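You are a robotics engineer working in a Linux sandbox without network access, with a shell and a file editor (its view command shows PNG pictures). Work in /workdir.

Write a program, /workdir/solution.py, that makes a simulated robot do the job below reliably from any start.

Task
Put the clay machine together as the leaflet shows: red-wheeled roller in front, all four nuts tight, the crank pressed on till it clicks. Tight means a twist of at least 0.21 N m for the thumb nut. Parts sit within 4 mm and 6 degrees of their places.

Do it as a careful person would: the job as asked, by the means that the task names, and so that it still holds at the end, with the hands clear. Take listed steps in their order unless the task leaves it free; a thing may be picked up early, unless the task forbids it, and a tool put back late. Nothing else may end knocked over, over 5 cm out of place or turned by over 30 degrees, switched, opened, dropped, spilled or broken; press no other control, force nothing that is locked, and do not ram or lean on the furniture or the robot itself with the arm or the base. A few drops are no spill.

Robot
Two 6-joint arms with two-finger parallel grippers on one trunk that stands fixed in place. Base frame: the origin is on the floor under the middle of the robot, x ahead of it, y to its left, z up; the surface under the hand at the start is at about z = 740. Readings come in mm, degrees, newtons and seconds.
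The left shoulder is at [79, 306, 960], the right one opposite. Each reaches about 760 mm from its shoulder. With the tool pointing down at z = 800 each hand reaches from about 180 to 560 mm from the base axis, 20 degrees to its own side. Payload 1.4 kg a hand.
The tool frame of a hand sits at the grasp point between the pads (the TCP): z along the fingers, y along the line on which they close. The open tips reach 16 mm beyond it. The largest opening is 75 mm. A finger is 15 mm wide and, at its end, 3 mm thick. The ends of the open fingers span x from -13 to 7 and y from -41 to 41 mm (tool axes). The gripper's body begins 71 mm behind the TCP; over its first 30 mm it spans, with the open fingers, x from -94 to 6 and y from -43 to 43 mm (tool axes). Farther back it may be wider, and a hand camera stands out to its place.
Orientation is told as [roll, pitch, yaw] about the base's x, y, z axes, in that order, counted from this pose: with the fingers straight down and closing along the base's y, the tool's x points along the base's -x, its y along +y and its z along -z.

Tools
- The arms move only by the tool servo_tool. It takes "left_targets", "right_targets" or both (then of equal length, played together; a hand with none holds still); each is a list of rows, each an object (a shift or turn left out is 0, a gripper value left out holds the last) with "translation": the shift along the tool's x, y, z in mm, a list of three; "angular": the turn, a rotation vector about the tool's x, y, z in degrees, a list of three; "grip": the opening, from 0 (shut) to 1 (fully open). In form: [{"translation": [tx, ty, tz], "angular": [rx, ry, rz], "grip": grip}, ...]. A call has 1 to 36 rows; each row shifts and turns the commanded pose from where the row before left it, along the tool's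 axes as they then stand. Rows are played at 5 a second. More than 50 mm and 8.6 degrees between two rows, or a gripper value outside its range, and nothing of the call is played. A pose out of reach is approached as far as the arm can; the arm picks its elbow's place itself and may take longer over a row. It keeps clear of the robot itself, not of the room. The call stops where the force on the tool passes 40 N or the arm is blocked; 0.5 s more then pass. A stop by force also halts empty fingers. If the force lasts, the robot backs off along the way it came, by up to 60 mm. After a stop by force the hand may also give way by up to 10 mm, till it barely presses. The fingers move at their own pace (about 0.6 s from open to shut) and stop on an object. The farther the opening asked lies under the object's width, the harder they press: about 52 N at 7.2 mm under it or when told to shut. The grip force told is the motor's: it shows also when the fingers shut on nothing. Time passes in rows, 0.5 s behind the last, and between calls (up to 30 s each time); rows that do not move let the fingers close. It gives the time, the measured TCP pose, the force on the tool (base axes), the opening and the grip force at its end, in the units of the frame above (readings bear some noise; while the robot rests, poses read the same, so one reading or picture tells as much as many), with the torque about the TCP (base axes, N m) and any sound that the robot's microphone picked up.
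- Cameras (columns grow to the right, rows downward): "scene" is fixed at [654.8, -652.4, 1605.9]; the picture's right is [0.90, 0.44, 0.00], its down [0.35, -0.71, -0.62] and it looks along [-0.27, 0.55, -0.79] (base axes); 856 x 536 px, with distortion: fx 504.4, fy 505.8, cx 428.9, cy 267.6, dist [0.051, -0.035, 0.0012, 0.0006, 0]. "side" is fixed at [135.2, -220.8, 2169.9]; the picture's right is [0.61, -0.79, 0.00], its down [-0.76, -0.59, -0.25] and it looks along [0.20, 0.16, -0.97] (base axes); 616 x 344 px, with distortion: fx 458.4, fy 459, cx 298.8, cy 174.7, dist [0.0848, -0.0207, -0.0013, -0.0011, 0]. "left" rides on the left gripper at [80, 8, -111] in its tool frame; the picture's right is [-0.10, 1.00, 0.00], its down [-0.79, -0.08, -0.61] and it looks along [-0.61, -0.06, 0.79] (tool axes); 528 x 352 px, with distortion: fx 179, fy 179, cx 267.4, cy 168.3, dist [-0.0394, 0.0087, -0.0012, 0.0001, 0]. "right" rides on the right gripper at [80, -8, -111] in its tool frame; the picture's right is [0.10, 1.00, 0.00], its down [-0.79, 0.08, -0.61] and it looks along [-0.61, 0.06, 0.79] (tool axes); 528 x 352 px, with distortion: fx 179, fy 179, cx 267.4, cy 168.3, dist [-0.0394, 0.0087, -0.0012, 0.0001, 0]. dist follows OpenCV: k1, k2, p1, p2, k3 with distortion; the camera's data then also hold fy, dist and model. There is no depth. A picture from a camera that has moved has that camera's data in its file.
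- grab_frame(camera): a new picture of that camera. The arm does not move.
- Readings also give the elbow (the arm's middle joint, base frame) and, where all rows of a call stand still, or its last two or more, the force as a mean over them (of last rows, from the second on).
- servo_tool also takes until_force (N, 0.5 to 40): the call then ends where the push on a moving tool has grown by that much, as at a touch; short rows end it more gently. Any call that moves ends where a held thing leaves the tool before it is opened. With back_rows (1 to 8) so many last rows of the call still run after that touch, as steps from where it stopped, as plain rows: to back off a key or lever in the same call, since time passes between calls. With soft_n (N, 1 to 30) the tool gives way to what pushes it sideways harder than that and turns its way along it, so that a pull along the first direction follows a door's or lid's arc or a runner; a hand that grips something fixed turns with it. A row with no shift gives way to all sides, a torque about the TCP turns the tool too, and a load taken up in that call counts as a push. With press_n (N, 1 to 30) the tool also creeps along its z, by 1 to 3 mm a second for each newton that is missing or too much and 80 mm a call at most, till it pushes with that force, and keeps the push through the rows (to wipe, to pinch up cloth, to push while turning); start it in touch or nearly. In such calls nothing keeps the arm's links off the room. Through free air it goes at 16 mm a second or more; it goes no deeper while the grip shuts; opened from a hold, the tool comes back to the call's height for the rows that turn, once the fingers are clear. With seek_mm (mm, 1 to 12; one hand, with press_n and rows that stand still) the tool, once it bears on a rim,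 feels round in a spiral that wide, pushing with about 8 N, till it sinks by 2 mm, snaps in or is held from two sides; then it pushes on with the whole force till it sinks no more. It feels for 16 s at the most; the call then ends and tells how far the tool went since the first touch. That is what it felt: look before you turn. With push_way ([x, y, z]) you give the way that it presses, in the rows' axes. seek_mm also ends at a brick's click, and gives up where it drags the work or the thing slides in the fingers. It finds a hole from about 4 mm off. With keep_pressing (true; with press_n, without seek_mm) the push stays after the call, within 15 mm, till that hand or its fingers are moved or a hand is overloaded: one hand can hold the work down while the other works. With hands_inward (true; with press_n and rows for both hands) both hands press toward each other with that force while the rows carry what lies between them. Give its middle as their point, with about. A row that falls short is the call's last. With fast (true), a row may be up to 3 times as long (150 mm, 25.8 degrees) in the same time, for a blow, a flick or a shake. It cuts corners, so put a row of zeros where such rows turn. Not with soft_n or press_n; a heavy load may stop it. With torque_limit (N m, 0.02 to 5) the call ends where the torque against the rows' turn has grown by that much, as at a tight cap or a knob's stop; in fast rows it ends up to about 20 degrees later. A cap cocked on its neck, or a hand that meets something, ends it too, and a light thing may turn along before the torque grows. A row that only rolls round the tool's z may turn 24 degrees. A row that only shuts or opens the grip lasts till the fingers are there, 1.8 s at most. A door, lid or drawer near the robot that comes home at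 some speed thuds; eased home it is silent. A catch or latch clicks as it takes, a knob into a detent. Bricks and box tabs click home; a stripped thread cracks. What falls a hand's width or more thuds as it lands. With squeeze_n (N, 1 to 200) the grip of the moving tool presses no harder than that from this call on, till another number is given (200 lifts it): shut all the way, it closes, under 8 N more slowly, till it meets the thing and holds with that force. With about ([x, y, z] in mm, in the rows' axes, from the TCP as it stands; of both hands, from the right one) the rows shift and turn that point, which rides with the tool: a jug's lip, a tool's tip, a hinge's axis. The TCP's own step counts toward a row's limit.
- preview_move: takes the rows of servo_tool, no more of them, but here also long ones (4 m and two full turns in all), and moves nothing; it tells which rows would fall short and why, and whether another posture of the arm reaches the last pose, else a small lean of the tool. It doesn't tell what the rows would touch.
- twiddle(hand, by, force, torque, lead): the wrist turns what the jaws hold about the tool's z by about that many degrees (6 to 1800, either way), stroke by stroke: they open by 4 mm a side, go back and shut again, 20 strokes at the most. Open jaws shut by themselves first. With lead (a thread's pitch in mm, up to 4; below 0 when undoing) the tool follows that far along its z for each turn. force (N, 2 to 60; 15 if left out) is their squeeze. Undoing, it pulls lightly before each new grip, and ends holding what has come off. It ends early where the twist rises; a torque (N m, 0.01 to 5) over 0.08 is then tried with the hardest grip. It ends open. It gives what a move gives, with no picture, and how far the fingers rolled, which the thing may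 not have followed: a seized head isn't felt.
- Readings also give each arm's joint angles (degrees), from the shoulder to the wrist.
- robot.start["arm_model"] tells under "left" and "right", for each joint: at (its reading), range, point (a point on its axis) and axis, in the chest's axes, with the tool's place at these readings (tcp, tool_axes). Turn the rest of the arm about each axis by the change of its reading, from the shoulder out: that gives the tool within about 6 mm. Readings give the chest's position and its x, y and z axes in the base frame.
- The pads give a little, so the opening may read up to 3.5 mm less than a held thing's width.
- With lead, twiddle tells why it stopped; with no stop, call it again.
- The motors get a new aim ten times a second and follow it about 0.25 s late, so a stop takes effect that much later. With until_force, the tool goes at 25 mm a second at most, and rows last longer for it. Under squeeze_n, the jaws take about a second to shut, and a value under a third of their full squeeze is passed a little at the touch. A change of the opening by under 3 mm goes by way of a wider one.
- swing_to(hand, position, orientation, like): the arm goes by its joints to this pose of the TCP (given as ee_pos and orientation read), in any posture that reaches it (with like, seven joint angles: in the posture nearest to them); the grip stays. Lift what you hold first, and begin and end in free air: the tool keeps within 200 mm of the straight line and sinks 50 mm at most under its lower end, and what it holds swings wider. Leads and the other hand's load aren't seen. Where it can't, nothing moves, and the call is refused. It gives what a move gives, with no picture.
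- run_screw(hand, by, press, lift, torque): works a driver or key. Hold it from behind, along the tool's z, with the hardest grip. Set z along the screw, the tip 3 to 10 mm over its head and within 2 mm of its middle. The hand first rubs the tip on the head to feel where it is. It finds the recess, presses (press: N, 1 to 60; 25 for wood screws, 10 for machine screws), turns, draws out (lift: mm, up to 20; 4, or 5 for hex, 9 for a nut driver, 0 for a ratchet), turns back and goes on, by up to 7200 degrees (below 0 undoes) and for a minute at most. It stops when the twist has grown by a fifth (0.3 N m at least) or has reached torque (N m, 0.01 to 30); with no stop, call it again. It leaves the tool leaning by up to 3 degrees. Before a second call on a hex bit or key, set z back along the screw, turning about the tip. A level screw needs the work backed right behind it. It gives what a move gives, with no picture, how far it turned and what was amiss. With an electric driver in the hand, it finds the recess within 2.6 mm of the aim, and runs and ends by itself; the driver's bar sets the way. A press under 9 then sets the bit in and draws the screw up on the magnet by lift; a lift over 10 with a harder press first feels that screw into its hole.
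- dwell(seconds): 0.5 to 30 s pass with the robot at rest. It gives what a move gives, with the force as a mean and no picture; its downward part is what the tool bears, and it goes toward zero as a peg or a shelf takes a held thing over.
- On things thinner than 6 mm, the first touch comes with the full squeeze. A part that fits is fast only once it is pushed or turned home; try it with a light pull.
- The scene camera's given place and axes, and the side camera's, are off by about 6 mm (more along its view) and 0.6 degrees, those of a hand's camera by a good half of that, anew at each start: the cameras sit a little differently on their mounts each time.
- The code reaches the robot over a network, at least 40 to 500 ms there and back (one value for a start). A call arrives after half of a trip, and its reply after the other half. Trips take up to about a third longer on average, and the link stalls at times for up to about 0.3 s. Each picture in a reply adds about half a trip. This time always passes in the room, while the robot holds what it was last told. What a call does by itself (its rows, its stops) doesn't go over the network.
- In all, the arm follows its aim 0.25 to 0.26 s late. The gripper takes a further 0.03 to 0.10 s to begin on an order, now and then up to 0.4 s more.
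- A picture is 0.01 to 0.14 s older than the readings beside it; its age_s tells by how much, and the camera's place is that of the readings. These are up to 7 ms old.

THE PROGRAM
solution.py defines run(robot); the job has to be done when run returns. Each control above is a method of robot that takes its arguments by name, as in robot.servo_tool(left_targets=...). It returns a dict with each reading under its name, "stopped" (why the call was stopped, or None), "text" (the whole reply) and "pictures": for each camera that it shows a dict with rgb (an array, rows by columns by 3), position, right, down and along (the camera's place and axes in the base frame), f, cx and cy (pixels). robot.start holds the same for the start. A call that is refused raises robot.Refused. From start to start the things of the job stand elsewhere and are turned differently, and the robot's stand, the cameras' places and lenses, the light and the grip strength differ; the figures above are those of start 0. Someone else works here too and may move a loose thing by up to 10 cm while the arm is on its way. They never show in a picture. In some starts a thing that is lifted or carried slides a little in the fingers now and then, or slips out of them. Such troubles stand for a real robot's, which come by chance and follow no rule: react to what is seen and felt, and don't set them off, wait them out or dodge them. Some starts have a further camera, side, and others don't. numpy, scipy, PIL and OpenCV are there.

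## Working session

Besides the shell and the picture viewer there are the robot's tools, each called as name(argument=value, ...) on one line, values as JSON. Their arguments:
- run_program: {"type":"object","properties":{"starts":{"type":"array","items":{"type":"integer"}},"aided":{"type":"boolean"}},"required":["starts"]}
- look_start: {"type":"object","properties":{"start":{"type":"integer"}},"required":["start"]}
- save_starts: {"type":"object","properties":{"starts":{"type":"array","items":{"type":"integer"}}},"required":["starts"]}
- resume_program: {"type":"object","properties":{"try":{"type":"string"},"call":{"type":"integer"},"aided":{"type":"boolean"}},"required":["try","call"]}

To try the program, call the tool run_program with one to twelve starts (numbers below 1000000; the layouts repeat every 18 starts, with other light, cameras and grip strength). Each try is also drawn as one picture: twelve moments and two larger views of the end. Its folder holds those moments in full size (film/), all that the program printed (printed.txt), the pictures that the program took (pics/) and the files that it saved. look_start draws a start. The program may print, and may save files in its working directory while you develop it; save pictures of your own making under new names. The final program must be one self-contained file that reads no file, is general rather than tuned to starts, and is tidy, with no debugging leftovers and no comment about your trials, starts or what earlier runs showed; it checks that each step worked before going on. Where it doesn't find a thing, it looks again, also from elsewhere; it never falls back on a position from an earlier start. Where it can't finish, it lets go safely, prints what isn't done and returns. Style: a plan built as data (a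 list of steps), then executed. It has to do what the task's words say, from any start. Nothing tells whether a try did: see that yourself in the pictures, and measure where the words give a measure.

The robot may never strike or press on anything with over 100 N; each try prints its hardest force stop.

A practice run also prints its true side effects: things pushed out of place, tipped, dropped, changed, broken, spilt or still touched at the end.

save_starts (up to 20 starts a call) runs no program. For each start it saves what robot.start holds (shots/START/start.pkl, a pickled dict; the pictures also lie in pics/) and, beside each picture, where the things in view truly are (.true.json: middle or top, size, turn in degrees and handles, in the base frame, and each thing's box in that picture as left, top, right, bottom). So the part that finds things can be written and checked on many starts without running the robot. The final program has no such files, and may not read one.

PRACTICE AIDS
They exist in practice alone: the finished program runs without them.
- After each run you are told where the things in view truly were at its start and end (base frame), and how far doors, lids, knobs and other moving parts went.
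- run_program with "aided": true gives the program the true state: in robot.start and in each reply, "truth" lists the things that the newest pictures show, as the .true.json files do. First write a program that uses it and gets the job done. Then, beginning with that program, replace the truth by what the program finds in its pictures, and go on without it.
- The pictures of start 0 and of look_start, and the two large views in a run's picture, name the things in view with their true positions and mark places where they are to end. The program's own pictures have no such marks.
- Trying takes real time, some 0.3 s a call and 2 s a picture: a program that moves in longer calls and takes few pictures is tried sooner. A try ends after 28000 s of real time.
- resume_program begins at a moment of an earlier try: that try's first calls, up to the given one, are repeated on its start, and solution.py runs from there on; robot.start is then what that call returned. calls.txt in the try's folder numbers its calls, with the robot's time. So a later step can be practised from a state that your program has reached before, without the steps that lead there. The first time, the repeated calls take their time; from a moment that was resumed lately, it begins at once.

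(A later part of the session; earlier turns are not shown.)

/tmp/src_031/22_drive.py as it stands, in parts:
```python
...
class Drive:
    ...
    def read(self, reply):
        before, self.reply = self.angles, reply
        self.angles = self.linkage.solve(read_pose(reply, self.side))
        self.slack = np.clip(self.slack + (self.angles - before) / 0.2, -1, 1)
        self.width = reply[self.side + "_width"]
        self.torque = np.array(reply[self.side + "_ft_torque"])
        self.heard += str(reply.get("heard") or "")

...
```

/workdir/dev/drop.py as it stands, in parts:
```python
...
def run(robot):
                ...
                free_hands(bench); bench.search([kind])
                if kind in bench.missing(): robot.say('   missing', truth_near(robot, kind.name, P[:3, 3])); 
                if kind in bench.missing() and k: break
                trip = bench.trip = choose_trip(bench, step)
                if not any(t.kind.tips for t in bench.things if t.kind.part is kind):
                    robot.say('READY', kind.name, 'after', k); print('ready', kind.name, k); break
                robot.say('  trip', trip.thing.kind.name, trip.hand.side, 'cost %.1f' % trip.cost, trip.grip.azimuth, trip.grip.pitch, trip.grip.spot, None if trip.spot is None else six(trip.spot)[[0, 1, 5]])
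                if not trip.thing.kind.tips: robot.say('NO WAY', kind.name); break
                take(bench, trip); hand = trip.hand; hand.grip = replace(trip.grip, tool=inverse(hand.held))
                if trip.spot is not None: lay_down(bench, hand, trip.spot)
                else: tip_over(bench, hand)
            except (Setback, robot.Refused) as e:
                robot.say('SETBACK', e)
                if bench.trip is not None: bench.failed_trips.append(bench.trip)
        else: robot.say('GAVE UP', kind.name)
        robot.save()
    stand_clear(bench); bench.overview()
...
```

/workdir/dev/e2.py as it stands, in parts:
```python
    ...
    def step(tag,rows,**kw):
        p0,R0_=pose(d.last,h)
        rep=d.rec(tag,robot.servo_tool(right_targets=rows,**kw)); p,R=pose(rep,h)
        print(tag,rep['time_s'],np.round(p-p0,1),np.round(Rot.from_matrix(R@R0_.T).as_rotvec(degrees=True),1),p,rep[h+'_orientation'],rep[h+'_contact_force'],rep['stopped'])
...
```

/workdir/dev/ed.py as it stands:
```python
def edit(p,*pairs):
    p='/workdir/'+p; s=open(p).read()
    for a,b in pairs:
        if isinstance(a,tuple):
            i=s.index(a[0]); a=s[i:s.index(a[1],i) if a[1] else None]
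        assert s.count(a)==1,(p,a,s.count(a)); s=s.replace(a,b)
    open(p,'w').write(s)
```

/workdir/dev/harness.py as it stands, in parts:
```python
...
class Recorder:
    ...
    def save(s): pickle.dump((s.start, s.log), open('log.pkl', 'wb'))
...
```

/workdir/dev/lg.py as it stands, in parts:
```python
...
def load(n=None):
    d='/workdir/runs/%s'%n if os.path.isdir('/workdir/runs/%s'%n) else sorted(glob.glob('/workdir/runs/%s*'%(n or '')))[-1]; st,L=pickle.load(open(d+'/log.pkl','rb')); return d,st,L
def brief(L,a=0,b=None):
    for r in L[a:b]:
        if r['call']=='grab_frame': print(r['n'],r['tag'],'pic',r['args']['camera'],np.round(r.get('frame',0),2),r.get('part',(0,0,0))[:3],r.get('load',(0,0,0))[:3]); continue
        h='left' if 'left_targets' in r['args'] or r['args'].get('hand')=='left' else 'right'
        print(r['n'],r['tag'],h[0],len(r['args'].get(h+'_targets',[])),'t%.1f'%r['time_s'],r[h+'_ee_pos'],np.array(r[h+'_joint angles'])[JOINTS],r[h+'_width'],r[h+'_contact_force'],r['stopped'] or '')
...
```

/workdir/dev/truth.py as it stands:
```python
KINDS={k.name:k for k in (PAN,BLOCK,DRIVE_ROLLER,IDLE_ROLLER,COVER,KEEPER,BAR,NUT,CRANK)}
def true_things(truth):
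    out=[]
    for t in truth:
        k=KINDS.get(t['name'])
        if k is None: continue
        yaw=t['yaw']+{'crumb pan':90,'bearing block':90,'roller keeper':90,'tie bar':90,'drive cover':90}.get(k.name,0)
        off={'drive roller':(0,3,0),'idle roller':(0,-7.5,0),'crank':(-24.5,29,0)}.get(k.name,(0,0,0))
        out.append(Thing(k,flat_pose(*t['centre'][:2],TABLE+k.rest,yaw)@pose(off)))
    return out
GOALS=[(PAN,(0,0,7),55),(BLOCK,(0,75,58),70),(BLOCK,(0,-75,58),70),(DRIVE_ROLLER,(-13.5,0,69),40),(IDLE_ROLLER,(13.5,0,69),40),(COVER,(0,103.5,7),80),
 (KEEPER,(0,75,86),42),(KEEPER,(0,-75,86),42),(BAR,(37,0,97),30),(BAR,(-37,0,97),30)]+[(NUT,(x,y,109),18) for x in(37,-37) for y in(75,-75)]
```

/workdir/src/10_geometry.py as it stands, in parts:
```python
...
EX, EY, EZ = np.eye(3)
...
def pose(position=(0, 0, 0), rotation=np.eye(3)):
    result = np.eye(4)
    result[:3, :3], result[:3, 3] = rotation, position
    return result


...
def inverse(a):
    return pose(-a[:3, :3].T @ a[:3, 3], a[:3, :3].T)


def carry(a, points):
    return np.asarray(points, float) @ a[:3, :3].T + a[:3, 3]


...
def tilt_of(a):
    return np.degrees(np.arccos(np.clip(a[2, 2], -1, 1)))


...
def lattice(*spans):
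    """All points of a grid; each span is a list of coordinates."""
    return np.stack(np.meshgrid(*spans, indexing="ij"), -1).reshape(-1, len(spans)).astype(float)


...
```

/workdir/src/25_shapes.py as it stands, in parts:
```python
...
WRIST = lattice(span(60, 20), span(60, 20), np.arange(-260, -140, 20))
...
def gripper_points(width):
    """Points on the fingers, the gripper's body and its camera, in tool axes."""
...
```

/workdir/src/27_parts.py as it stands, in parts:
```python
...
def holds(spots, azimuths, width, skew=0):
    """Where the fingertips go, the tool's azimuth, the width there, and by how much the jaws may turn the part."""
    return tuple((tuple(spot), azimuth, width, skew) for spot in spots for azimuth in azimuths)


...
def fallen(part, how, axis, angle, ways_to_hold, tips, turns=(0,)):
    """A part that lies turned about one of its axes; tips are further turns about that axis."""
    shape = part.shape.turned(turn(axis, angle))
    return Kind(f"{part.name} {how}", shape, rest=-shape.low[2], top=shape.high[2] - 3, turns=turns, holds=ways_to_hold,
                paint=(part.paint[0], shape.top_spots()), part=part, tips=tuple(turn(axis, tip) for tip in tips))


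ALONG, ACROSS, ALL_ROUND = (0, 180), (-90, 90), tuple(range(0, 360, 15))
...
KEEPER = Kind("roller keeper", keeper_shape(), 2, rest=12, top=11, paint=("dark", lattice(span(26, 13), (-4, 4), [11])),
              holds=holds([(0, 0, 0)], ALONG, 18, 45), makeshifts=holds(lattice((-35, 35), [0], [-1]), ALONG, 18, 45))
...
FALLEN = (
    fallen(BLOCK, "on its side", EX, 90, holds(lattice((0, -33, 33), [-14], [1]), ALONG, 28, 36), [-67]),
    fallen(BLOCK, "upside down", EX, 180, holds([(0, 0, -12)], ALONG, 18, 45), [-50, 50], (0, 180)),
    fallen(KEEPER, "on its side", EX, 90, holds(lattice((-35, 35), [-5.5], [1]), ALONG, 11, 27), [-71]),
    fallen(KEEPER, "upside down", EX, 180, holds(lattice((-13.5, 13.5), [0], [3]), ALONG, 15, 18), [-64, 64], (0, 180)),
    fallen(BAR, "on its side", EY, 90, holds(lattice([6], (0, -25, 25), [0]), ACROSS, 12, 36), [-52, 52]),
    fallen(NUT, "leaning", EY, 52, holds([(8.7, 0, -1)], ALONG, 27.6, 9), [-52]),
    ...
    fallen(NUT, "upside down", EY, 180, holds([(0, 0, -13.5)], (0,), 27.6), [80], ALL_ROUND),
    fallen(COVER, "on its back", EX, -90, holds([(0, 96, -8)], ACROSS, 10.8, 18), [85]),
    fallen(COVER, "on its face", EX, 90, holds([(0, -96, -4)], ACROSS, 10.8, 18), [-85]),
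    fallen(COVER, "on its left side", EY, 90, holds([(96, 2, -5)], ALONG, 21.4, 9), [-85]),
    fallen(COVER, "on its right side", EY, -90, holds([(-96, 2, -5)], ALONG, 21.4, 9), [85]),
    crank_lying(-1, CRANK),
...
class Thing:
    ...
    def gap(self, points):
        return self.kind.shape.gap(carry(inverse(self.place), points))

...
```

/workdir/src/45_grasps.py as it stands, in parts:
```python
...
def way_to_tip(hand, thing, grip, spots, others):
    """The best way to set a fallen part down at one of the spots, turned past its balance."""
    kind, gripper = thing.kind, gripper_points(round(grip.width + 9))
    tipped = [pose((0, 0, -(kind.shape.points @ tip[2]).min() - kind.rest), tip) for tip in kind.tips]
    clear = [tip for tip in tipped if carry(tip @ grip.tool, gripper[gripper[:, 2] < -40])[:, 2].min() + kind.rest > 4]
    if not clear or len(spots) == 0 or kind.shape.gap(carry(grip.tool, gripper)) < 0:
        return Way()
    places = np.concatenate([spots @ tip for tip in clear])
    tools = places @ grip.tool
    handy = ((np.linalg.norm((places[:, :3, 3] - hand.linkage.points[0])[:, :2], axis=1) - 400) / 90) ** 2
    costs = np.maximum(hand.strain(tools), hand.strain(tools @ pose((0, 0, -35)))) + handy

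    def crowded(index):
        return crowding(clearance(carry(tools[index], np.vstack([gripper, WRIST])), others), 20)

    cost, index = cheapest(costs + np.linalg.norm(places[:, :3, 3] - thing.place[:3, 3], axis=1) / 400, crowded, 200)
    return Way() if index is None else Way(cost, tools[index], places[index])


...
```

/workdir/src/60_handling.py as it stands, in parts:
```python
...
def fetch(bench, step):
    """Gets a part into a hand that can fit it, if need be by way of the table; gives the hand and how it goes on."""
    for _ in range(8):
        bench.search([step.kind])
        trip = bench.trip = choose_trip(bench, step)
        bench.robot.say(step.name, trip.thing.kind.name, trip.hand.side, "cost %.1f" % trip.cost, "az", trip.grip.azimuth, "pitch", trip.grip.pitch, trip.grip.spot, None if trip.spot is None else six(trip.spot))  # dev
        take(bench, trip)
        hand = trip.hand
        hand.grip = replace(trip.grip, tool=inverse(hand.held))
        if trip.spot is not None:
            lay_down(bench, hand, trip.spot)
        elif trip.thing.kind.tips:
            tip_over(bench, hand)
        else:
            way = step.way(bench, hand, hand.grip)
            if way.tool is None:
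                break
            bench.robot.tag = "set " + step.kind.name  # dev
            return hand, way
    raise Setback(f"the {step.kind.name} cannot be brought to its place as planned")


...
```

```bash
cd /workdir; for s in 11 13 15; do echo "== $s"; cut -c1-210 runs/032_start$s/said.txt; done
```

```text
== 11
[53] DROP crank tilt -56 at [ 485. -100.  850.]
[67]    examine crank 51.2; crank 0.0; crank 0.0; crank 0.0;
[67]    -> crank [ 582. -209.  750.] -86 TRUE c[581.0, -209.0, 750.0] yaw 95.0 tilt 90 z[739.0, 761.0]
[67] READY crank after 0
[80] DROP tie bar tilt 32 at [ 414. -218.  849.]
[94]    examine tie bar 171.1; tie bar on its side 44.0; tie bar on its side 42.8; tie bar on its side -142.4;
[94]    -> tie bar [ 371. -292.  746.] 57 TRUE c[373.0, -290.0, 746.0] yaw -33.0 tilt 180 z[740.0, 752.0]
[94] READY tie bar after 0
[110] DROP thumb nut tilt 51 at [ 451. -188.  871.]
[128]    examine thumb nut upside down 56.3; thumb nut 34.6; thumb nut on its edge 14.0; thumb nut leaning 12.3;
[128]    -> thumb nut upside down [ 606. -264.  748.] 0 TRUE c[605.0, -264.0, 748.0] yaw -174.0 tilt 180 z[740.0, 756.0]
[128]   trip thumb nut upside down right cost 1.5 0 37.5 [  0.    0.  -13.5] None
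[155]    examine thumb nut on its edge 22.9; thumb nut on its edge 16.4; thumb nut leaning 9.0; thumb nut leaning 6.4;
[155]    -> thumb nut on its edge [ 485. -282.  754.] 118 TRUE c[480.0, -279.0, 753.0] yaw 28.0 tilt 90 z[735.0, 771.0]
[155]   trip thumb nut on its edge right cost 0.8 180 30.0 [11.  0. -7.] None
[180]    examine thumb nut upside down 54.4; thumb nut 38.3; thumb nut leaning 17.8; thumb nut leaning 17.4;
[180]    -> thumb nut upside down [ 477. -262.  748.] -90 TRUE c[475.0, -263.0, 748.0] yaw 160.0 tilt 180 z[740.0, 756.0]
[180]   trip thumb nut upside down right cost 0.7 0 37.5 [  0.    0.  -13.5] None
[205]    examine thumb nut on its edge 31.5; thumb nut on its edge 16.2; thumb nut leaning 13.2; thumb nut leaning 9.4;
[205]    -> thumb nut on its edge [ 484. -275.  754.] -89 TRUE c[481.0, -277.0, 753.0] yaw 1.0 tilt 90 z[735.0, 771.0]
[205]   trip thumb nut on its edge right cost 0.7 180 30.0 [11.  0. -7.] None
[228]    examine thumb nut 48.9; thumb nut leaning 14.0; thumb nut leaning 12.9; thumb nut upside down 11.2;
[228]    -> thumb nut [ 482. -270.  748.] -90 TRUE c[479.0, -273.0, 748.0] yaw 23.0 tilt 0 z[740.0, 756.0]
[228] READY thumb nut after 4
[243] DROP drive cover tilt 51 at [ 486. -155.  829.]
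[260]    examine drive cover on its back 194.6; drive cover on its face 77.8; drive cover on its face 67.3; drive cover on its back 66.2;
[260]    -> drive cover on its back [509. -34. 756.] 6 TRUE c[508.0, -36.0, 756.0] yaw -84.0 tilt 90 z[740.0, 773.0]
[260]   trip drive cover on its back left cost 6.0 -90 15.0 [ 0. 96. -8.] None
[276] SETBACK the fingers closed to 0 mm on the drive cover on its back
[300]    examine drive cover on its back 190.1; drive cover on its back 96.5; drive cover on its face 89.3; drive cover on its face 77.6;
[300]    -> drive cover on its back [488. -44. 756.] 12 TRUE c[487.0, -47.0, 756.0] yaw -79.0 tilt 90 z[740.0, 773.0]
[300]   trip drive cover on its back right cost 4.7 -90 15.0 [ 0. 96. -8.] None
[314] SETBACK the fingers closed to 0 mm on the drive cover on its back
[327]    examine drive cover on its back 188.0; drive cover on its back 88.6; drive cover on its face 86.6; drive cover on its face 77.6;
[327]    -> drive cover on its back [494. -41. 756.] 12 TRUE c[492.0, -43.0, 756.0] yaw -78.0 tilt 90 z[740.0, 773.0]
[327]   trip drive cover on its back right cost 5.3 -90 15.0 [ 0. 96. -8.] None
[341] SETBACK the fingers closed to 0 mm on the drive cover on its back
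[354]    examine drive cover on its back 192.2; drive cover on its back 77.1; drive cover on its face 74.9; drive cover on its face 66.1;
[354]    -> drive cover on its back [516. -45. 756.] 6 TRUE c[515.0, -47.0, 756.0] yaw -84.0 tilt 90 z[740.0, 773.0]
[354]   trip drive cover on its back left cost 5.7 -90 30.0 [ 0. 96. -8.] None
[365] SETBACK the drive cover on its back cannot be turned as planned
[373]   trip drive cover on its back left cost 6.3 -90 30.0 [ 0. 96. -8.] None
[396]    examine drive cover 124.7; drive cover 87.6; drive cover on its right side 6.3; drive cover on its left side 1.4;
[396]    -> drive cover [416. 419. 792.] -1 TRUE c[413.0, 417.0, 791.0] yaw -90.0 tilt 0 z[740.0, 843.0]
[396] READY drive cover after 5
== 13
[50] DROP tie bar tilt -28 at [ 384. -298.  835.]
[60]    examine tie bar 159.3; tie bar on its side 60.8; tie bar on its side 60.0; tie bar on its side -94.7;
[60]    -> tie bar [ 379. -270.  746.] -96 TRUE c[387.0, -271.0, 746.0] yaw 175.0 tilt 180 z[740.0, 752.0]
[60] READY tie bar after 0
[74] DROP thumb nut tilt -34 at [476. 213. 870.]
[88]    examine thumb nut 50.2; thumb nut leaning 10.0; thumb nut upside down 9.0; thumb nut leaning 8.7;
[88]    -> thumb nut [438. 278. 748.] -0 TRUE c[445.0, 276.0, 748.0] yaw 64.0 tilt 0 z[740.0, 756.0]
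[88] READY thumb nut after 0
[101] DROP roller keeper tilt 58 at [503. 179. 852.]
[116]    examine roller keeper on its side 84.8; roller keeper on its side 41.1; roller keeper 10.9; roller keeper on its side -15.4;
[116]    -> roller keeper on its side [581. 121. 749.] 108 TRUE c[588.0, 120.0, 749.0] yaw 48.0 tilt 90 z[740.0, 758.0]
[116]   trip roller keeper on its side left cost 3.7 180 15.0 [35.  -5.5  1. ] None
[145]    examine roller keeper 110.8; roller keeper upside down 3.9; roller keeper on its side -19.1; roller keeper on its side -20.8;
[145]    -> roller keeper [498. 147. 752.] 116 TRUE c[506.0, 146.0, 752.0] yaw -154.0 tilt 0 z[740.0, 763.0]
[145] READY roller keeper after 1
[158] DROP drive cover tilt 52 at [584. 274. 883.]
[168]    examine drive cover on its face 115.9; drive cover on its face 80.3; drive cover on its back 13.3; drive cover on its face -12.6;
[168]    -> drive cover on its face [529. 205. 756.] 16 TRUE c[535.0, 204.0, 756.0] yaw -74.0 tilt 90 z[740.0, 773.0]
[168]   trip drive cover on its face left cost 7.6 -90 0.0 [  0. -96.  -4.] None
[193]    examine drive cover 124.6; drive cover 56.8; drive cover -0.2; drive cover on its left side -5.6;
[193]    -> drive cover [539. 242. 792.] 120 TRUE c[544.0, 240.0, 791.0] yaw 30.0 tilt 0 z[740.0, 843.0]
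[193] READY drive cover after 1
== 15
[53] DROP bearing block tilt -53 at [540. 255. 873.]
[67]    examine bearing block on its side 170.9; bearing block on its side 110.7; bearing block upside down 6.2; bearing block -13.6;
[67]    -> bearing block on its side [509. 241. 749.] -119 TRUE c[506.0, 240.0, 749.0] yaw 150.0 tilt 90 z[740.0, 758.0]
[67]   trip bearing block on its side left cost 1.6 0 7.5 [  0. -14.   1.] None
[92]    examine bearing block upside down -58.8; bearing block on its side -82.1; bearing block -82.2; bearing block on its side -85.2;
[92]    -> bearing block on its side [509. 319. 749.] 29 TRUE c[549.0, 226.0, 749.0] yaw 121.0 tilt 90 z[740.0, 758.0]
[92] SETBACK the bearing block is not where it seemed to be
[99]    examine bearing block on its side 157.5; bearing block on its side 111.9; bearing block upside down 6.6; bearing block 0.5;
[99]    -> bearing block on its side [552. 226. 749.] 32 TRUE c[549.0, 226.0, 749.0] yaw 121.0 tilt 90 z[740.0, 758.0]
[99]   trip bearing block on its side left cost 1.6 0 7.5 [  0. -14.   1.] None
[107] SETBACK the bearing block on its side cannot be turned as planned
[115]   trip bearing block on its side left cost 2.2 0 7.5 [  0. -14.   1.] None
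[138]    examine bearing block on its side 146.9; bearing block on its side 106.0; bearing block 14.6; bearing block upside down 14.3;
[138]    -> bearing block on its side [522. 306. 749.] 30 TRUE c[519.0, 305.0, 749.0] yaw 120.0 tilt 90 z[740.0, 758.0]
[138]   trip bearing block on its side left cost 1.8 0 7.5 [  0. -14.   1.] None
[146] SETBACK the bearing block on its side cannot be turned as planned
[154]   trip bearing block on its side left cost 3.6 0 7.5 [  0. -14.   1.] None
[163] SETBACK the bearing block on its side cannot be turned as planned
[171]   trip bearing block on its side left cost 5.0 0 22.5 [  0. -14.   1.] [504.55 324.39  90.01]
[186]   trip bearing block on its side left cost 2.4 180 0.0 [  0. -14.   1.] None
[210]    examine bearing block on its side 121.2; bearing block on its side 90.9; bearing block 3.2; bearing block upside down -9.6;
[210]    -> bearing block on its side [484. 346. 749.] 151 TRUE c[480.0, 346.0, 749.0] yaw -118.0 tilt 90 z[740.0, 758.0]
[210]   trip bearing block on its side left cost 2.3 180 0.0 [  0. -14.   1.] None
[227] GAVE UP bearing block
[243] DROP tie bar tilt 65 at [389. 207. 866.]
[256]    examine tie bar on its side 105.6; tie bar on its side 87.0; tie bar 29.8; tie bar on its side -54.4;
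[256]    -> tie bar on its side [401. 210. 749.] -155 TRUE c[398.0, 210.0, 749.0] yaw -65.0 tilt 90 z[740.0, 758.0]
[256]   trip tie bar on its side left cost 3.2 90 15.0 [ 6. 25.  0.] None
[278]    examine tie bar 201.1; tie bar on its side 83.8; tie bar on its side 81.1; tie bar on its side -72.7;
[278]    -> tie bar [535. 259. 746.] -92 TRUE c[533.0, 259.0, 746.0] yaw -1.0 tilt 180 z[740.0, 752.0]
[278] READY tie bar after 1
[294] DROP roller keeper tilt 41 at [ 474. -126.  853.]
[324]    examine roller keeper on its side 104.4; roller keeper on its side 73.1; roller keeper 13.3; roller keeper upside down -3.4;
[324]    -> roller keeper on its side [ 485. -118.  749.] 121 TRUE c[485.0, -118.0, 749.0] yaw 32.0 tilt 90 z[740.0, 758.0]
[324]   trip roller keeper on its side right cost 2.4 180 15.0 [-35.   -5.5   1. ] None
[348]    examine roller keeper 120.3; roller keeper upside down -8.1; roller keeper on its side -12.2; roller keeper -23.8;
[348]    -> roller keeper [ 409. -308.  752.] 135 TRUE c[409.0, -309.0, 752.0] yaw 46.0 tilt 0 z[740.0, 763.0]
[348] READY roller keeper after 1
[362] DROP drive cover tilt 28 at [385. 390. 843.]
[376]    examine drive cover on its back 230.2; drive cover on its back 123.9; drive cover on its face 88.3; drive cover on its face 77.9;
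[376]    -> drive cover on its back [421. 380. 756.] -110 TRUE c[417.0, 378.0, 756.0] yaw 161.0 tilt 90 z[740.0, 773.0]
[394] SETBACK no hand can bring the drive cover to its place
[402]    examine drive cover on its back 236.0; drive cover on its back 130.6; drive cover on its face 124.2; drive cover on its face 100.9;
[402]    -> drive cover on its back [421. 379. 756.] -110 TRUE c[417.0, 378.0, 756.0] yaw 161.0 tilt 90 z[740.0, 773.0]
[402]   trip drive cover on its back left cost 7.5 90 22.5 [ 0. 96. -8.] [384.55 384.39 180.01]
[417]   trip drive cover on its back left cost 4.5 -90 30.0 [ 0. 96. -8.] None
[444]    examine drive cover 139.6; drive cover 98.6; drive cover on its left side 11.7; drive cover on its right side -3.8;
[444]    -> drive cover [426. 334. 792.] 2 TRUE c[421.0, 333.0, 791.0] yaw -88.0 tilt 0 z[740.0, 843.0]
[444] READY drive cover after 3
```

```bash
cd /workdir; cat > /tmp/t3.py <<'EOF'
exec(open('/workdir/dev/lg.py').read())
for n in ('032_start15','032_start0','032_start11','032_start2','032_start13','032_start5'):
    d,st,L=load(n)
    for i,r in enumerate(L):
        if 'tipped' in r:
            a,b=r['tipped']; ld=next(x for x in L[i::-1] if 'load' in x)['load']
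            print(n[-2:],r['n'],ld[0],'score %.2f'%ld[1],ld[2],'slid',ld[5],(ld[4]*[1,1,1,57,57,57]).round(1),'| want tilt %.0f got %.0f'%(tilt_of(a),tilt_of(b)),'miss',(b-a)[:3,3].round(1),r['stopped'] or '')
d,st,L=load('032_start15'); brief(L,76,88); brief(L,122,134)
EOF
python /tmp/t3.py 2>&1 | cut -c1-220
```

```text
15 81 bearing block on its side score 0.59 137 slid False [ 1.   0.1  0.4 -0.   0.2  0.7] | want tilt 67 got 68 miss [ 1.7 -0.7 -1.2] 
15 127 bearing block on its side score 0.54 137 slid False [ 0.2  0.3 -0.2  0.3  0.2 -0.2] | want tilt 67 got 67 miss [ 6.7  2.7 -1.3] 
15 200 bearing block on its side score 0.15 140 slid False [ 0.2 -0.2 -0.2 -0.1 -0.1 -0.2] | want tilt 67 got 68 miss [ 2.3  3.  -2. ] 
15 222 bearing block on its side score 0.17 140 slid False [0.1 0.1 0.  0.1 0.1 0.2] | want tilt 67 got 67 miss [ 3.6  0.7 -2.5] 
15 268 tie bar on its side score 0.68 104 slid False [ 0.  -0.1 -0.1 -0.2 -0.2 -0. ] | want tilt 52 got 52 miss [ 2.5  0.6 -1.1] 
15 338 roller keeper on its side score 0.49 167 slid True [ 0.2  0.4  3.  -0.2 -3.7  1.2] | want tilt 71 got 73 miss [-1.5  2.8  0. ] 
15 434 drive cover on its back score 0.77 47 slid True [-1.5 -7.2  3.3 -2.3 -0.9 -0.6] | want tilt 85 got 85 miss [ 6.5  0.7 -2.8] 
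t0 101 drive cover on its left side score 0.72 126 slid True [-1.7 -1.4 -0.7  2.1 -0.1  1. ] | want tilt 85 got 88 miss [15.9 -7.  16.4] 
t0 186 drive cover on its face score 0.65 114 slid True [ 0.5  3.3  0.1  0.2 -0.4 -0.2] | want tilt 85 got 86 miss [ 1.8  1.6 -1.5] 
t0 283 thumb nut on its edge score 0.78 44 slid False [ 0.2  0.  -0.1  0.  -0.1 -0. ] | want tilt 72 got 72 miss [ 1.3 -0.2  2.6] 
11 144 thumb nut upside down score 0.47 84 slid True [ 6.8 -0.2 -1.  -1.5  0.4  0.2] | want tilt 80 got 81 miss [ 3.2  0.7 -3.9] 
11 169 thumb nut on its edge score 0.50 43 slid False [ 0.2 -0.1 -0.2 -0.  -0.1  0. ] | want tilt 72 got 72 miss [2.6 0.7 3.4] 
11 194 thumb nut upside down score 0.46 84 slid False [ 0.2 -0.   0.  -0.1  0.  -0. ] | want tilt 80 got 80 miss [3.6 0.9 2.5] 
11 217 thumb nut on its edge score 0.70 43 slid False [ 0.1 -0.1  0.  -0.1 -0.1  0. ] | want tilt 72 got 72 miss [2.9 0.4 3.3] 
11 386 drive cover on its back score 0.73 77 slid True [-0.4 -3.1  4.3 -2.2 -0.6 -0.2] | want tilt 85 got 85 miss [-0.9  0.1 -4.6] 
t2 165 drive cover on its back score 0.66 76 slid False [-0.1 -1.   1.5 -0.4  0.  -0. ] | want tilt 85 got 87 miss [ 0.8 -4.6 -0.9] 
t2 245 roller keeper on its side score 0.80 39 slid False [ 0.  -0.2 -0.  -0.2  0.   0. ] | want tilt 71 got 72 miss [3.6 0.4 0.2] 
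13 133 roller keeper on its side score 0.74 35 slid False [-0.3  0.5  0.5  0.2  0.1 -0.4] | want tilt 71 got 71 miss [ 1.7 -1.8 -4.3] 
13 182 drive cover on its face score 0.78 91 slid False [-0.3  0.2  2.7  1.   0.2  0.1] | want tilt 85 got 85 miss [ 2.  -0.4 -3.4] 
t5 78 tie bar on its side score 0.64 121 slid False [ 0.  -0.   0.4 -0.3  0.2  0.1] | want tilt 52 got 53 miss [2.1 2.1 0.5] 
77 tip l 0 t258.0 [508.6, 242.3, 806.5] [  10.5   51.2   69.9   64.4   83.8 -101. ] 27.0 [-0.5, 0.2, -0.3] 
78 tip l 33 t265.4 [500.0, 312.1, 933.3] [-18.2  32.3  85.8  43.4  40.4  -1.8] 27.0 [7.7, 3.6, -0.8] 
79 tip l 17 t269.4 [503.7, 327.7, 790.7] [-24.1  52.4 101.    1.   28.3  27.5] 27.0 [0.9, 0.8, 0.4] 
80 tip pic left [  0.15 284.  ] (0, 0, 0) ('bearing block on its side', np.float64(0.5903887793453989), 137)
81 tip l 15 t274.0 [503.3, 326.2, 755.5] [-24.1  58.6 100.2  -5.9  27.2  27.4] 27.0 [0.1, 0.6, 1.4] 
82 tip l 2 t275.0 [503.4, 326.2, 755.6] [-24.1  58.6 100.2  -5.9  27.2  27.4] 27.0 [0.6, 1.4, -0.3] 
83 tip l 2 t276.1 [504.1, 325.2, 759.9] [-24.1  58.5 100.2  -6.5  25.9  27.9] 36.1 [0.6, 1.7, 0.1] 
84 tip l 13 t279.6 [484.8, 350.5, 770.5] [-28.3  56.3  99.5   5.1  24.4  17.9] 36.1 [2.1, 1.2, -1.1] 
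85 tip l 16 t283.5 [484.7, 348.1, 837.2] [-28.1  45.7 100.7  14.6  24.4  18.8] 36.1 [0.1, -0.5, -0.5] 
86 tip l 0 t284.4 [484.7, 348.2, 837.1] [-28.1  45.7 100.7  14.5  24.4  18.9] 36.1 [0.3, 1.1, 0.4] 
87 tip l 33 t291.9 [506.4, 320.4, 796.9] [ -2.1  47.3  79.1  45.1  82.9 -35.3] 36.1 [1.0, -0.6, 2.4] 
88 tip l 2 t293.0 [507.3, 318.6, 796.2] [ -1.8  47.3  79.3  44.7  82.8 -35.2] 36.1 [-2.5, 0.2, -0.8] 
123 take bearing block on its side l 13 t418.5 [543.8, 226.2, 805.3] [ 6.6 64.5 45.  67.  92.9 37.3] 27.2 [0.1, 1.1, -1.9] 
124 tip l 0 t426.6 [543.7, 226.2, 805.7] [ 6.6 64.3 45.3 66.8 92.9 37.3] 27.2 [4.2, -0.7, -0.1] 
125 tip l 31 t433.6 [504.3, 327.0, 790.2] [-24.   52.7 100.1   2.2  28.3  26.3] 27.2 [3.5, 3.1, -1.1] 
126 tip pic left [  0.21 285.  ] (0, 0, 0) ('bearing block on its side', np.float64(0.5390502441474486), 137)
127 tip l 14 t438.0 [507.1, 328.3, 756.8] [-24.1  58.9  98.9  -4.7  27.4  27.9] 27.2 [1.0, 0.1, 1.0] 
128 tip l 2 t439.1 [507.3, 328.3, 756.7] [-24.1  58.9  98.8  -4.6  27.5  27.8] 27.2 [-0.8, -1.2, -0.2] 
129 tip l 2 t440.1 [508.0, 327.4, 760.0] [-24.1  58.9  98.6  -4.8  26.5  28.1] 36.4 [0.8, -1.2, -1.3] 
130 tip l 13 t443.4 [489.0, 352.2, 770.8] [-28.2  56.8  98.1   6.1  25.   19.2] 36.4 [3.3, 3.7, -2.6] 
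131 tip l 16 t447.3 [490.4, 352.4, 838.2] [-28.2  46.4  98.9  15.5  25.   19.9] 36.4 [2.8, 2.2, -1.4] 
132 tip l 0 t448.3 [490.6, 351.6, 837.9] [-28.1  46.4  98.8  15.6  25.   20. ] 36.4 [0.6, -0.4, -0.5] 
133 tip l 33 t455.6 [506.9, 321.2, 795.3] [ -2.1  47.8  78.7  45.3  82.9 -35.2] 36.4 [0.0, 0.4, 3.0] 
134 tip l 2 t456.6 [510.2, 321.9, 797.0] [ -2.3  47.9  78.1  45.3  82.8 -35.1] 36.4 [-8.0, -0.4, -0.5] 
```

```bash
cd /workdir; cat > /tmp/t4.py <<'EOF'
exec(open('/workdir/dev/lg.py').read())
d,st,L=load('032_start15')
idx=[r['n'] for r in L if r['call']=='grab_frame' and (75<r['n']<92 or 120<r['n']<137 or 195<r['n']<208 or 215<r['n']<235)]
print(idx)
for r in L:
    if r['n'] in idx: print(r['n'],[(t['centre'],t['yaw'],t['tilt']) for t in r['truth'] if t['name']=='bearing block'], r['left_ee_pos'], r['left_orientation'])
ims=[cv2.resize(next(iter(L[n-1]['pictures'].values()))['rgb'],None,fx=1,fy=1) for n in (80,89,126,135,199,207) if L[n-1]['call']=='grab_frame']
from PIL import Image
Image.fromarray(np.vstack([np.hstack(ims[i:i+2]) for i in range(0,len(ims)-1,2)])).save('v/a.png')
EOF
python /tmp/t4.py 2>&1 | cut -c1-220
```

```text
[80, 89, 126, 135, 199, 207, 221, 233]
Traceback (most recent call last):
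  File "/tmp/t4.py", line 6, in <module>
    if r['n'] in idx: print(r['n'],[(t['centre'],t['yaw'],t['tilt']) for t in r['truth'] if t['name']=='bearing block'], r['left_ee_pos'], r['left_orientation'])
                                                                                                                         ~^^^^^^^^^^^^^^^
KeyError: 'left_ee_pos'
```

View /workdir/v/a.png

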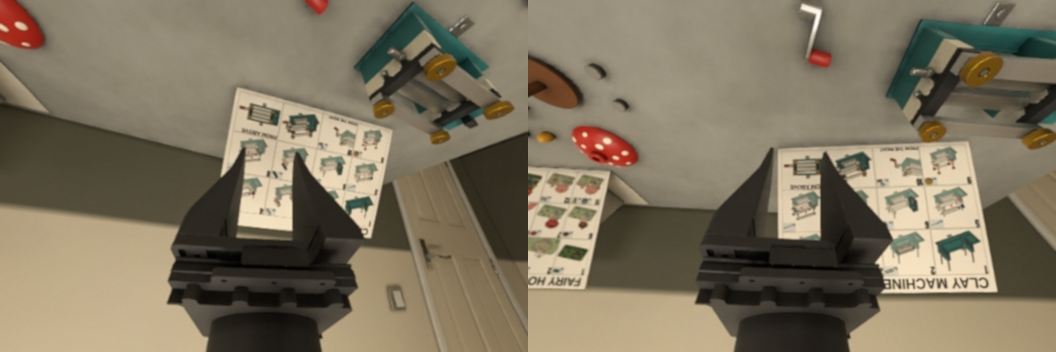

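```bash
cd /workdir; sed -i "s/, r\['left_ee_pos'\], r\['left_orientation'\])/)/" /tmp/t4.py; python /tmp/t4.py 2>&1 | cut -c1-220
```

```text
[80, 89, 126, 135, 199, 207, 221, 233]
80 [([280.0, 446.0, 754.0], 13.0, 0), ([506.0, 320.0, 791.0], 120.0, 23)]
89 [([280.0, 446.0, 754.0], 13.0, 0), ([549.0, 226.0, 749.0], 121.0, 90)]
126 [([280.0, 446.0, 754.0], 13.0, 0), ([508.0, 320.0, 789.0], 120.0, 27)]
135 [([280.0, 446.0, 754.0], 13.0, 0), ([519.0, 305.0, 749.0], 120.0, 90)]
199 [([280.0, 446.0, 754.0], 13.0, 0), ([476.0, 330.0, 793.0], -120.0, 23)]
207 [([280.0, 446.0, 754.0], 13.0, 0), ([480.0, 346.0, 749.0], -118.0, 90)]
221 [([280.0, 446.0, 754.0], 13.0, 0), ([477.0, 330.0, 795.0], -120.0, 23)]
233 [([280.0, 446.0, 754.0], 13.0, 0), ([483.0, 344.0, 749.0], -119.0, 90)]
```

View /workdir/v/a.png

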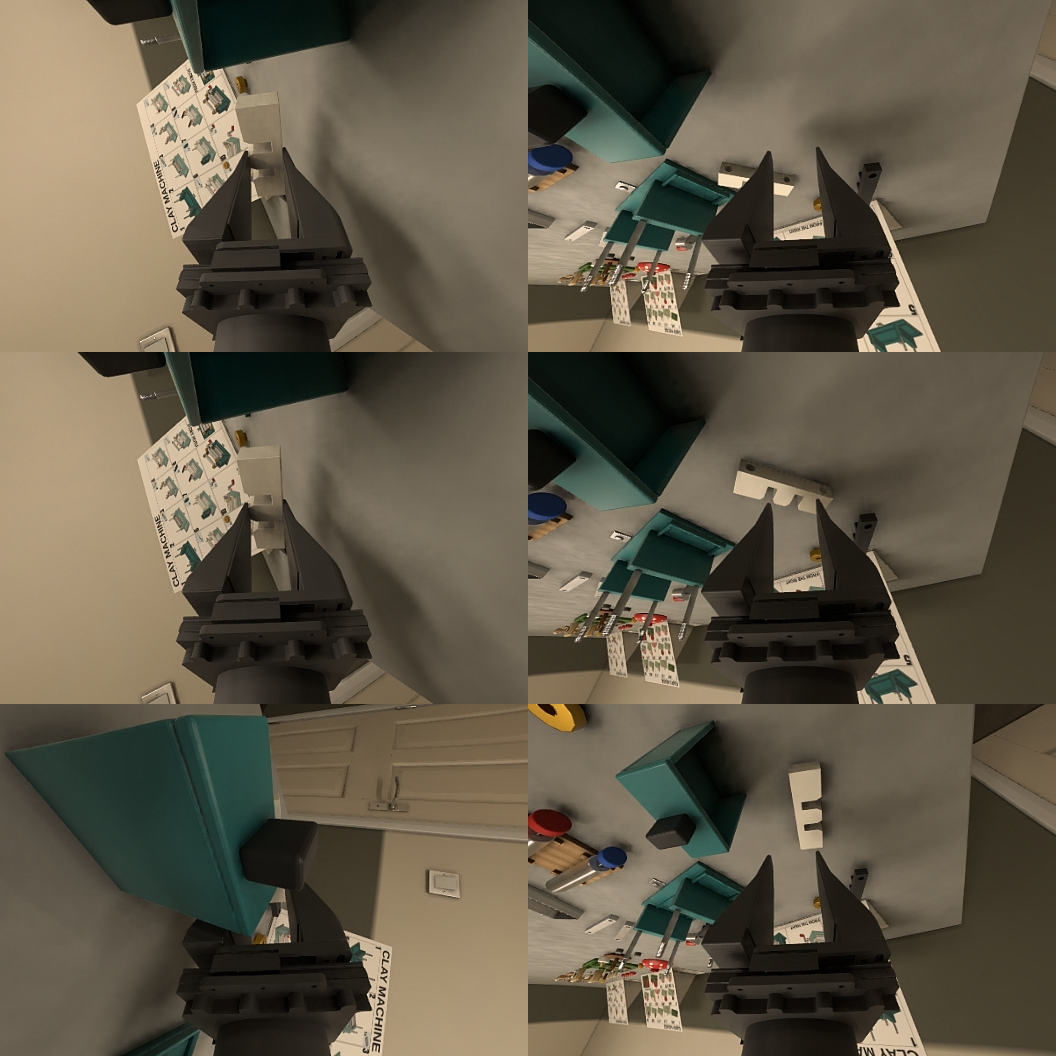

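```bash
cd /workdir; cat > /tmp/e6.py <<'EOF'
exec(open('/workdir/dev/ed.py').read())
edit('src/27_parts.py',
('''holds(lattice((0, -33, 33), [-14], [1]), ALONG, 28, 36), [-67])''','''holds(lattice((0, -33, 33), [-14], [4]), ALONG, 28, 36), [-67])'''),
('''    fallen(KEEPER, "upside down", EX, 180, holds(lattice((-13.5, 13.5), [0], [3]), ALONG, 15, 18), [-64, 64], (0, 180)),
''','''    fallen(KEEPER, "upside down", EX, 180, holds([(13.5, 0, 3)], ALONG, 15, 18) + holds([(13.5, 0, 3)], ACROSS, 6, 18),
           [-64, 64], (0, 180)),
'''),
('[(0, 96, -8)]','[(0, 97, -6)]'),('[(0, -96, -4)]','[(0, -97, -2)]'),('[(96, 2, -5)]','[(97, 2, -4)]'),('[(-96, 2, -5)]','[(-97, 2, -4)]'))
EOF
python /tmp/e6.py; cat > /tmp/t5.py <<'EOF'
exec(open('/workdir/dev/lg.py').read())
for kind in FALLEN[:-1]:
    print(kind.name)
    for az in sorted({(h[1],h[2]) for h in kind.holds}):
        out=[]
        for grip in grips_of(tuple(h for h in kind.holds if (h[1],h[2])==az)[:1]):
            G=gripper_points(round(grip.width+9)); B=np.vstack([G[G[:,2]<-40]])
            tipped = [pose((0, 0, -(kind.shape.points @ tip[2]).min() - kind.rest), tip) for tip in kind.tips]
            lo=max(carry(t@grip.tool,B)[:,2].min()+kind.rest for t in tipped); w=max(carry(t@grip.tool,WRIST)[:,2].min()+kind.rest for t in tipped)
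            out.append('%d:%.0f/%.0f/%.1f'%(grip.pitch,lo,w,kind.shape.gap(carry(grip.tool,G))))
        print('   ',az,' '.join(out))
EOF
python /tmp/t5.py
```

```text
bearing block on its side
    (0, 28) -15:-0/23/4.5 -7:3/28/4.5 0:6/32/4.5 7:5/28/4.5 15:5/24/4.5 22:4/18/4.5 30:2/12/4.5 37:0/4/4.5 45:-2/-4/4.5 52:-5/-12/4.5 60:-9/-21/4.5
    (180, 28) -15:-0/23/4.5 -7:3/28/4.5 0:6/32/4.5 7:5/28/4.5 15:5/24/4.5 22:4/18/4.5 30:2/12/4.5 37:0/4/4.5 45:-2/-4/4.5 52:-5/-12/4.5 60:-9/-21/4.5
bearing block upside down
    (0, 18) -15:19/70/4.5 -7:24/78/4.5 0:29/84/4.5 7:28/79/4.5 15:27/71/4.5 22:26/62/4.5 30:23/52/4.5 37:21/40/4.5 45:15/26/4.5 52:2/12/4.5 60:-12/-3/4.5
    (180, 18) -15:19/70/4.5 -7:24/78/4.5 0:29/84/4.5 7:28/79/4.5 15:27/71/4.5 22:26/62/4.5 30:23/52/4.5 37:21/40/4.5 45:15/26/4.5 52:2/12/4.5 60:-12/-3/4.5
roller keeper on its side
    (0, 11) -15:-2/13/2.2 -7:3/17/4.5 0:7/20/4.5 7:7/17/4.5 15:6/13/4.5 22:5/9/4.5 30:3/3/4.5 37:1/-3/4.5 45:-1/-9/4.5 52:-5/-17/4.5 60:-9/-24/4.5
    (180, 11) -15:-2/13/4.5 -7:3/17/4.5 0:7/20/4.5 7:7/17/4.5 15:6/13/4.5 22:5/9/4.5 30:3/3/4.5 37:1/-3/4.5 45:-1/-9/4.5 52:-5/-17/4.5 60:-9/-24/4.5
roller keeper upside down
    (-90, 6) -15:18/82/3.0 -7:-2/60/3.0 0:-21/37/3.0 7:-17/61/3.0 15:-1/83/3.0 22:15/105/3.0 30:32/124/3.0 37:43/143/3.0 45:51/159/3.0 52:57/171/3.0 60:63/181/3.0
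    (0, 15) -15:1/27/3.1 -7:8/33/3.1 0:11/37/3.1 7:11/34/3.1 15:10/28/3.1 22:9/22/3.1 30:7/15/3.1 37:6/7/3.1 45:2/-2/3.1 52:-4/-12/3.1 60:-13/-22/3.1
    (90, 6) -15:18/82/3.0 -7:-2/60/3.0 0:-21/37/3.0 7:-17/61/3.0 15:-1/83/3.0 22:15/105/3.0 30:32/124/3.0 37:43/143/3.0 45:51/159/3.0 52:57/171/3.0 60:63/181/3.0
    (180, 15) -15:1/27/3.1 -7:8/33/3.1 0:11/37/3.1 7:11/34/3.1 15:10/28/3.1 22:9/22/3.1 30:7/15/3.1 37:6/7/3.1 45:2/-2/3.1 52:-4/-12/3.1 60:-13/-22/3.1
tie bar on its side
    (-90, 12) -15:12/57/4.5 -7:18/65/4.5 0:22/71/4.5 7:21/66/4.5 15:20/59/4.5 22:19/50/4.5 30:17/40/4.5 37:14/28/4.5 45:7/16/4.5 52:-6/2/4.5 60:-19/-12/4.5
    (90, 12) -15:12/57/4.5 -7:18/65/4.5 0:22/71/4.5 7:21/66/4.5 15:20/59/4.5 22:19/50/4.5 30:17/40/4.5 37:14/28/4.5 45:7/16/4.5 52:-6/2/4.5 60:-19/-12/4.5
thumb nut leaning
    (0, 27.6) -15:44/109/4.7 -7:24/89/4.8 0:4/67/4.7 7:-16/45/4.9 15:-35/22/4.8 22:-54/-1/4.8 30:-72/-24/5.1 37:-88/-47/5.3 45:-106/-81/5.1 52:-122/-114/4.7 60:-135/-144/4.9
    (180, 27.6) -15:-45/21/4.8 -7:-30/44/4.7 0:-14/67/4.7 7:2/89/4.8 15:19/110/4.9 22:33/129/4.9 30:41/146/4.9 37:49/160/4.8 45:56/172/4.7 52:61/180/4.7 60:59/169/4.7
thumb nut on its edge
    (0, 27.6) -15:-7/55/4.8 -7:-27/32/4.7 0:-46/8/5.1 7:-64/-15/5.0 15:-81/-37/4.9 22:-98/-67/4.8 30:-115/-101/4.7 37:-130/-133/4.9 45:-142/-162/5.1 52:-151/-188/4.9 60:-157/-210/4.9
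    (180, 27.6) -15:-77/-38/4.8 -7:-65/-15/4.7 0:-51/8/5.1 7:-37/32/5.0 15:-22/55/4.9 22:-6/78/4.8 30:10/99/4.7 37:27/119/4.9 45:38/137/5.1 52:45/153/4.9 60:52/165/4.9
thumb nut upside down
    (0, 27.6) -15:-92/-68/4.7 -7:-75/-38/4.8 0:-64/-15/4.8 7:-50/9/4.7 15:-36/32/4.9 22:-21/55/4.9 30:-5/78/4.8 37:11/100/4.7 45:27/120/4.9 52:39/137/4.7 60:46/153/4.8
drive cover on its back
    (-90, 10.8) -15:-20/-8/-0.2 -7:-2/26/0.4 0:11/53/-1.2 7:24/76/0.3 15:37/100/-1.0 22:52/123/-0.4 30:67/146/1.5 37:83/168/3.7 45:100/190/4.6 52:115/208/4.6 60:123/225/4.4
    (90, 10.8) -15:44/99/4.5 -7:25/76/4.6 0:8/53/4.6 7:-9/27/3.6 15:-26/-7/2.3 22:-41/-40/0.9 30:-54/-70/-0.4 37:-64/-97/-1.5 45:-72/-121/-0.5 52:-76/-140/-0.7 60:-77/-155/-1.1
drive cover on its face
    (-90, 10.8) -15:44/100/4.5 -7:26/76/4.6 0:8/53/4.6 7:-9/27/3.8 15:-26/-7/2.3 22:-41/-39/0.9 30:-54/-69/-0.4 37:-64/-97/-1.5 45:-72/-121/-0.5 52:-75/-140/-0.7 60:-76/-155/-1.1
    (90, 10.8) -15:-20/-7/-0.2 -7:-2/27/-1.5 0:12/53/0.7 7:24/77/-0.4 15:38/100/1.2 22:52/123/2.0 30:68/146/2.9 37:84/169/4.1 45:100/190/4.6 52:115/209/4.6 60:124/225/4.4
drive cover on its left side
    (0, 21.4) -15:45/101/4.3 -7:27/78/4.3 0:10/55/4.3 7:-7/28/1.5 15:-25/-6/-0.8 22:-40/-38/-1.4 30:-52/-68/-0.8 37:-63/-95/-1.5 45:-70/-119/-1.5 52:-74/-139/-1.2 60:-75/-154/-1.1
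    (180, 21.4) -15:-19/-6/-1.4 -7:-1/28/-1.1 0:13/55/-1.2 7:25/78/-1.3 15:39/101/-1.0 22:53/125/-1.1 30:69/148/0.8 37:85/170/3.7 45:101/191/4.3 52:116/210/4.3 60:125/227/4.3
drive cover on its right side
    (0, 21.4) -15:-19/-6/-1.4 -7:-1/28/-1.1 0:13/55/-1.2 7:25/78/-1.3 15:39/101/-1.0 22:53/125/-1.1 30:69/148/0.8 37:85/170/3.7 45:101/191/4.3 52:116/210/4.3 60:125/227/4.3
    (180, 21.4) -15:45/101/4.3 -7:27/78/4.3 0:10/55/4.3 7:-7/28/1.5 15:-25/-6/-0.8 22:-40/-38/-1.4 30:-52/-68/-0.8 37:-63/-95/-1.5 45:-70/-119/-1.5 52:-74/-139/-1.2 60:-75/-154/-1.1
```

```bash
cd /workdir; cat > /tmp/e7.py <<'EOF'
exec(open('/workdir/dev/ed.py').read())
edit('src/60_handling.py',
('''        hand = trip.hand
        hand.grip = replace(trip.grip, tool=inverse(hand.held))
        if trip.spot is not None:''','''        hand = trip.hand
        if trip.spot is not None:'''),
('''        else:
            way = step.way(bench, hand, hand.grip)
''','''        else:
            hand.grip = replace(trip.grip, tool=inverse(hand.held))
            way = step.way(bench, hand, hand.grip)
'''))
edit('src/45_grasps.py',
('''    clear = [tip for tip in tipped if carry(tip @ grip.tool, gripper[gripper[:, 2] < -40])[:, 2].min() + kind.rest > 4]
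    if not clear or len(spots) == 0 or kind.shape.gap(carry(grip.tool, gripper)) < 0:
''','''    body = gripper[gripper[:, 2] < -40]
    clear = [tip for tip in tipped if (carry(tip @ grip.tool, body)[:, 2] + kind.rest > np.where(body[:, 0] > 60, 15, 4)).all()]
    if not clear or len(spots) == 0 or kind.shape.gap(carry(grip.tool, gripper)) < 2.8:
'''))
edit('dev/drop.py',('; hand.grip = replace(trip.grip, tool=inverse(hand.held))',''))
EOF
python /tmp/e7.py; cat dev/slips.py; python dev/slips.py 'runs/0[23][0-9]_*' 2>&1 | cut -c1-200 | tail -40; head -5 runs/031_start306/calls.txt | cut -c1-400
```

```text
exec(open('/workdir/dev/lg.py').read())
for d in sorted(glob.glob('runs/'+sys.argv[1])):
    if not os.path.exists(d+'/log.pkl'): continue
    st,L=pickle.load(open(d+'/log.pkl','rb')); ev=[]
    for i,r in enumerate(L):
        if r.get('stopped') and 'left the tool' in r['stopped']:
            h='left' if 'left_targets' in r['args'] else 'right'
            T0={(t['name'],tuple(t['centre'])) for t in L[i-1].get('truth',[])}
            ch=[(t['name'],t['centre'],t['tilt']) for t in r.get('truth',[]) if (t['name'],tuple(t['centre'])) not in T0]
            lifts=sum(1 for q in L[:i+1] if 'miss' in q and q['tag'].startswith('take'))
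            ev.append((r['n'],r['tag'],r['stopped'][:18],'z',L[i-1].get(h+'_ee_pos',[0,0,0])[2],r[h+'_ee_pos'][2],'t',r['time_s'],r.get('heard'),ch))
    print(d,len(L),'slid',[(r['n'],r['load'][0][-5:],np.round(r['load'][4][:3]).tolist()) for r in L if 'load' in r and len(r['load'])>5 and r['load'][5] is True and np.linalg.norm(r['load'][4][:3])>3.5])
    for e in ev: print('    ',*e)
1 1.7 s swing_to
2 5.1 s servo_tool
3 6.3 s swing_to
4 9.8 s servo_tool
5 10.2 s grab_frame
```

```bash
cd /workdir; (python dev/mock.py 0 3 > /tmp/mock.txt 2>&1 &) ; python dev/slips.py '0[23][0-9]_*' 2>&1 | grep -v "slid" | cut -c1-230 | tail -40
```

```text
     347 take thumb nut stopped in row 17  z 871.1 867.0 t 973.5 None []
     352 take thumb nut stopped in row 11  z 872.9 867.7 t 987.0 None []
     362 take thumb nut stopped in row 18  z 872.4 875.6 t 1016.7 None []
     367 take thumb nut stopped in row 18  z 869.1 872.8 t 1030.7 None [('tie bar', [473.0, -11.0, 846.0], 0)]
     377 take thumb nut stopped in row 15  z 871.6 874.0 t 1057.7 None []
     158 take crank stopped in row 9 ( z 758.8 805.8 t 508.0 None [('crank', [592.0, -338.0, 750.0], 90)]
     267 lay stopped in row 15  z 0 777.7 t 808.7 None [('thumb nut', [459.0, 90.0, 748.0], 0)]
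     514 take thumb nut stopped in row 8 ( z 764.9 815.1 t 1458.7 None [('thumb nut', [505.0, 281.0, 748.0], 0)]
     147 set drive cover stopped in row 9 ( z 891.3 1017.0 t 450.3 None [('drive roller', [496.0, -115.0, 812.0], 90), ('drive cover', [480.0, 41.0, 766.0], 80), ('leaflet', [812.0, -6.0, 873.0], 0)]
     465 take thumb nut stopped in row 13  z 772.1 816.6 t 1285.1 None [('thumb nut', [127.0, 721.0, 748.0], 0)]
     883 set thumb nut stopped in row 9 ( z 784.6 930.3 t 2597.4 thud [('thumb nut', [425.0, 430.0, 748.0], 0)]
     422 take thumb nut stopped in row 10  z 757.1 793.2 t 1093.7 None [('thumb nut', [481.0, -63.0, 748.0], 0)]
     314 take tie bar stopped in row 11  z 758.8 800.7 t 858.5 None [('tie bar', [492.0, -276.0, 746.0], 0)]
     915 strip stopped in row 14  z 874.0 880.3 t 2560.6 None []
     178 take drive cover stopped in row 10  z 844.4 882.6 t 582.9 None [('drive cover', [571.0, 295.0, 791.0], 0)]
     209 take drive cover stopped in row 12  z 844.0 890.1 t 674.3 None [('drive cover', [520.0, 236.0, 791.0], 0)]
     665 take thumb nut stopped in row 12  z 761.3 795.2 t 2124.4 None [('thumb nut', [484.0, 203.0, 748.0], 0)]
     250 set tie bar stopped in row 12  z 797.5 961.6 t 694.2 thud [('tie bar', [518.0, 403.0, 746.0], 180)]
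     46 take crumb pan stopped in row 13  z 762.0 809.7 t 145.8 None [('crumb pan', [333.0, -360.0, 750.0], 0)]
     268 lay stopped in row 9 ( z 802.4 947.3 t 734.1 None [('tie bar', [487.0, -285.0, 749.0], 90)]
     829 set crank stopped in row 10  z 802.2 945.7 t 2591.0 None [('crank', [483.0, -282.0, 751.0], 90)]
```

```bash
cd /workdir; sleep 200; cat /tmp/mock.txt; pgrep -f mock.py
```

```text
The clay machine is put together.
0 calls 709 rows 6908 t157 {}
8503
```

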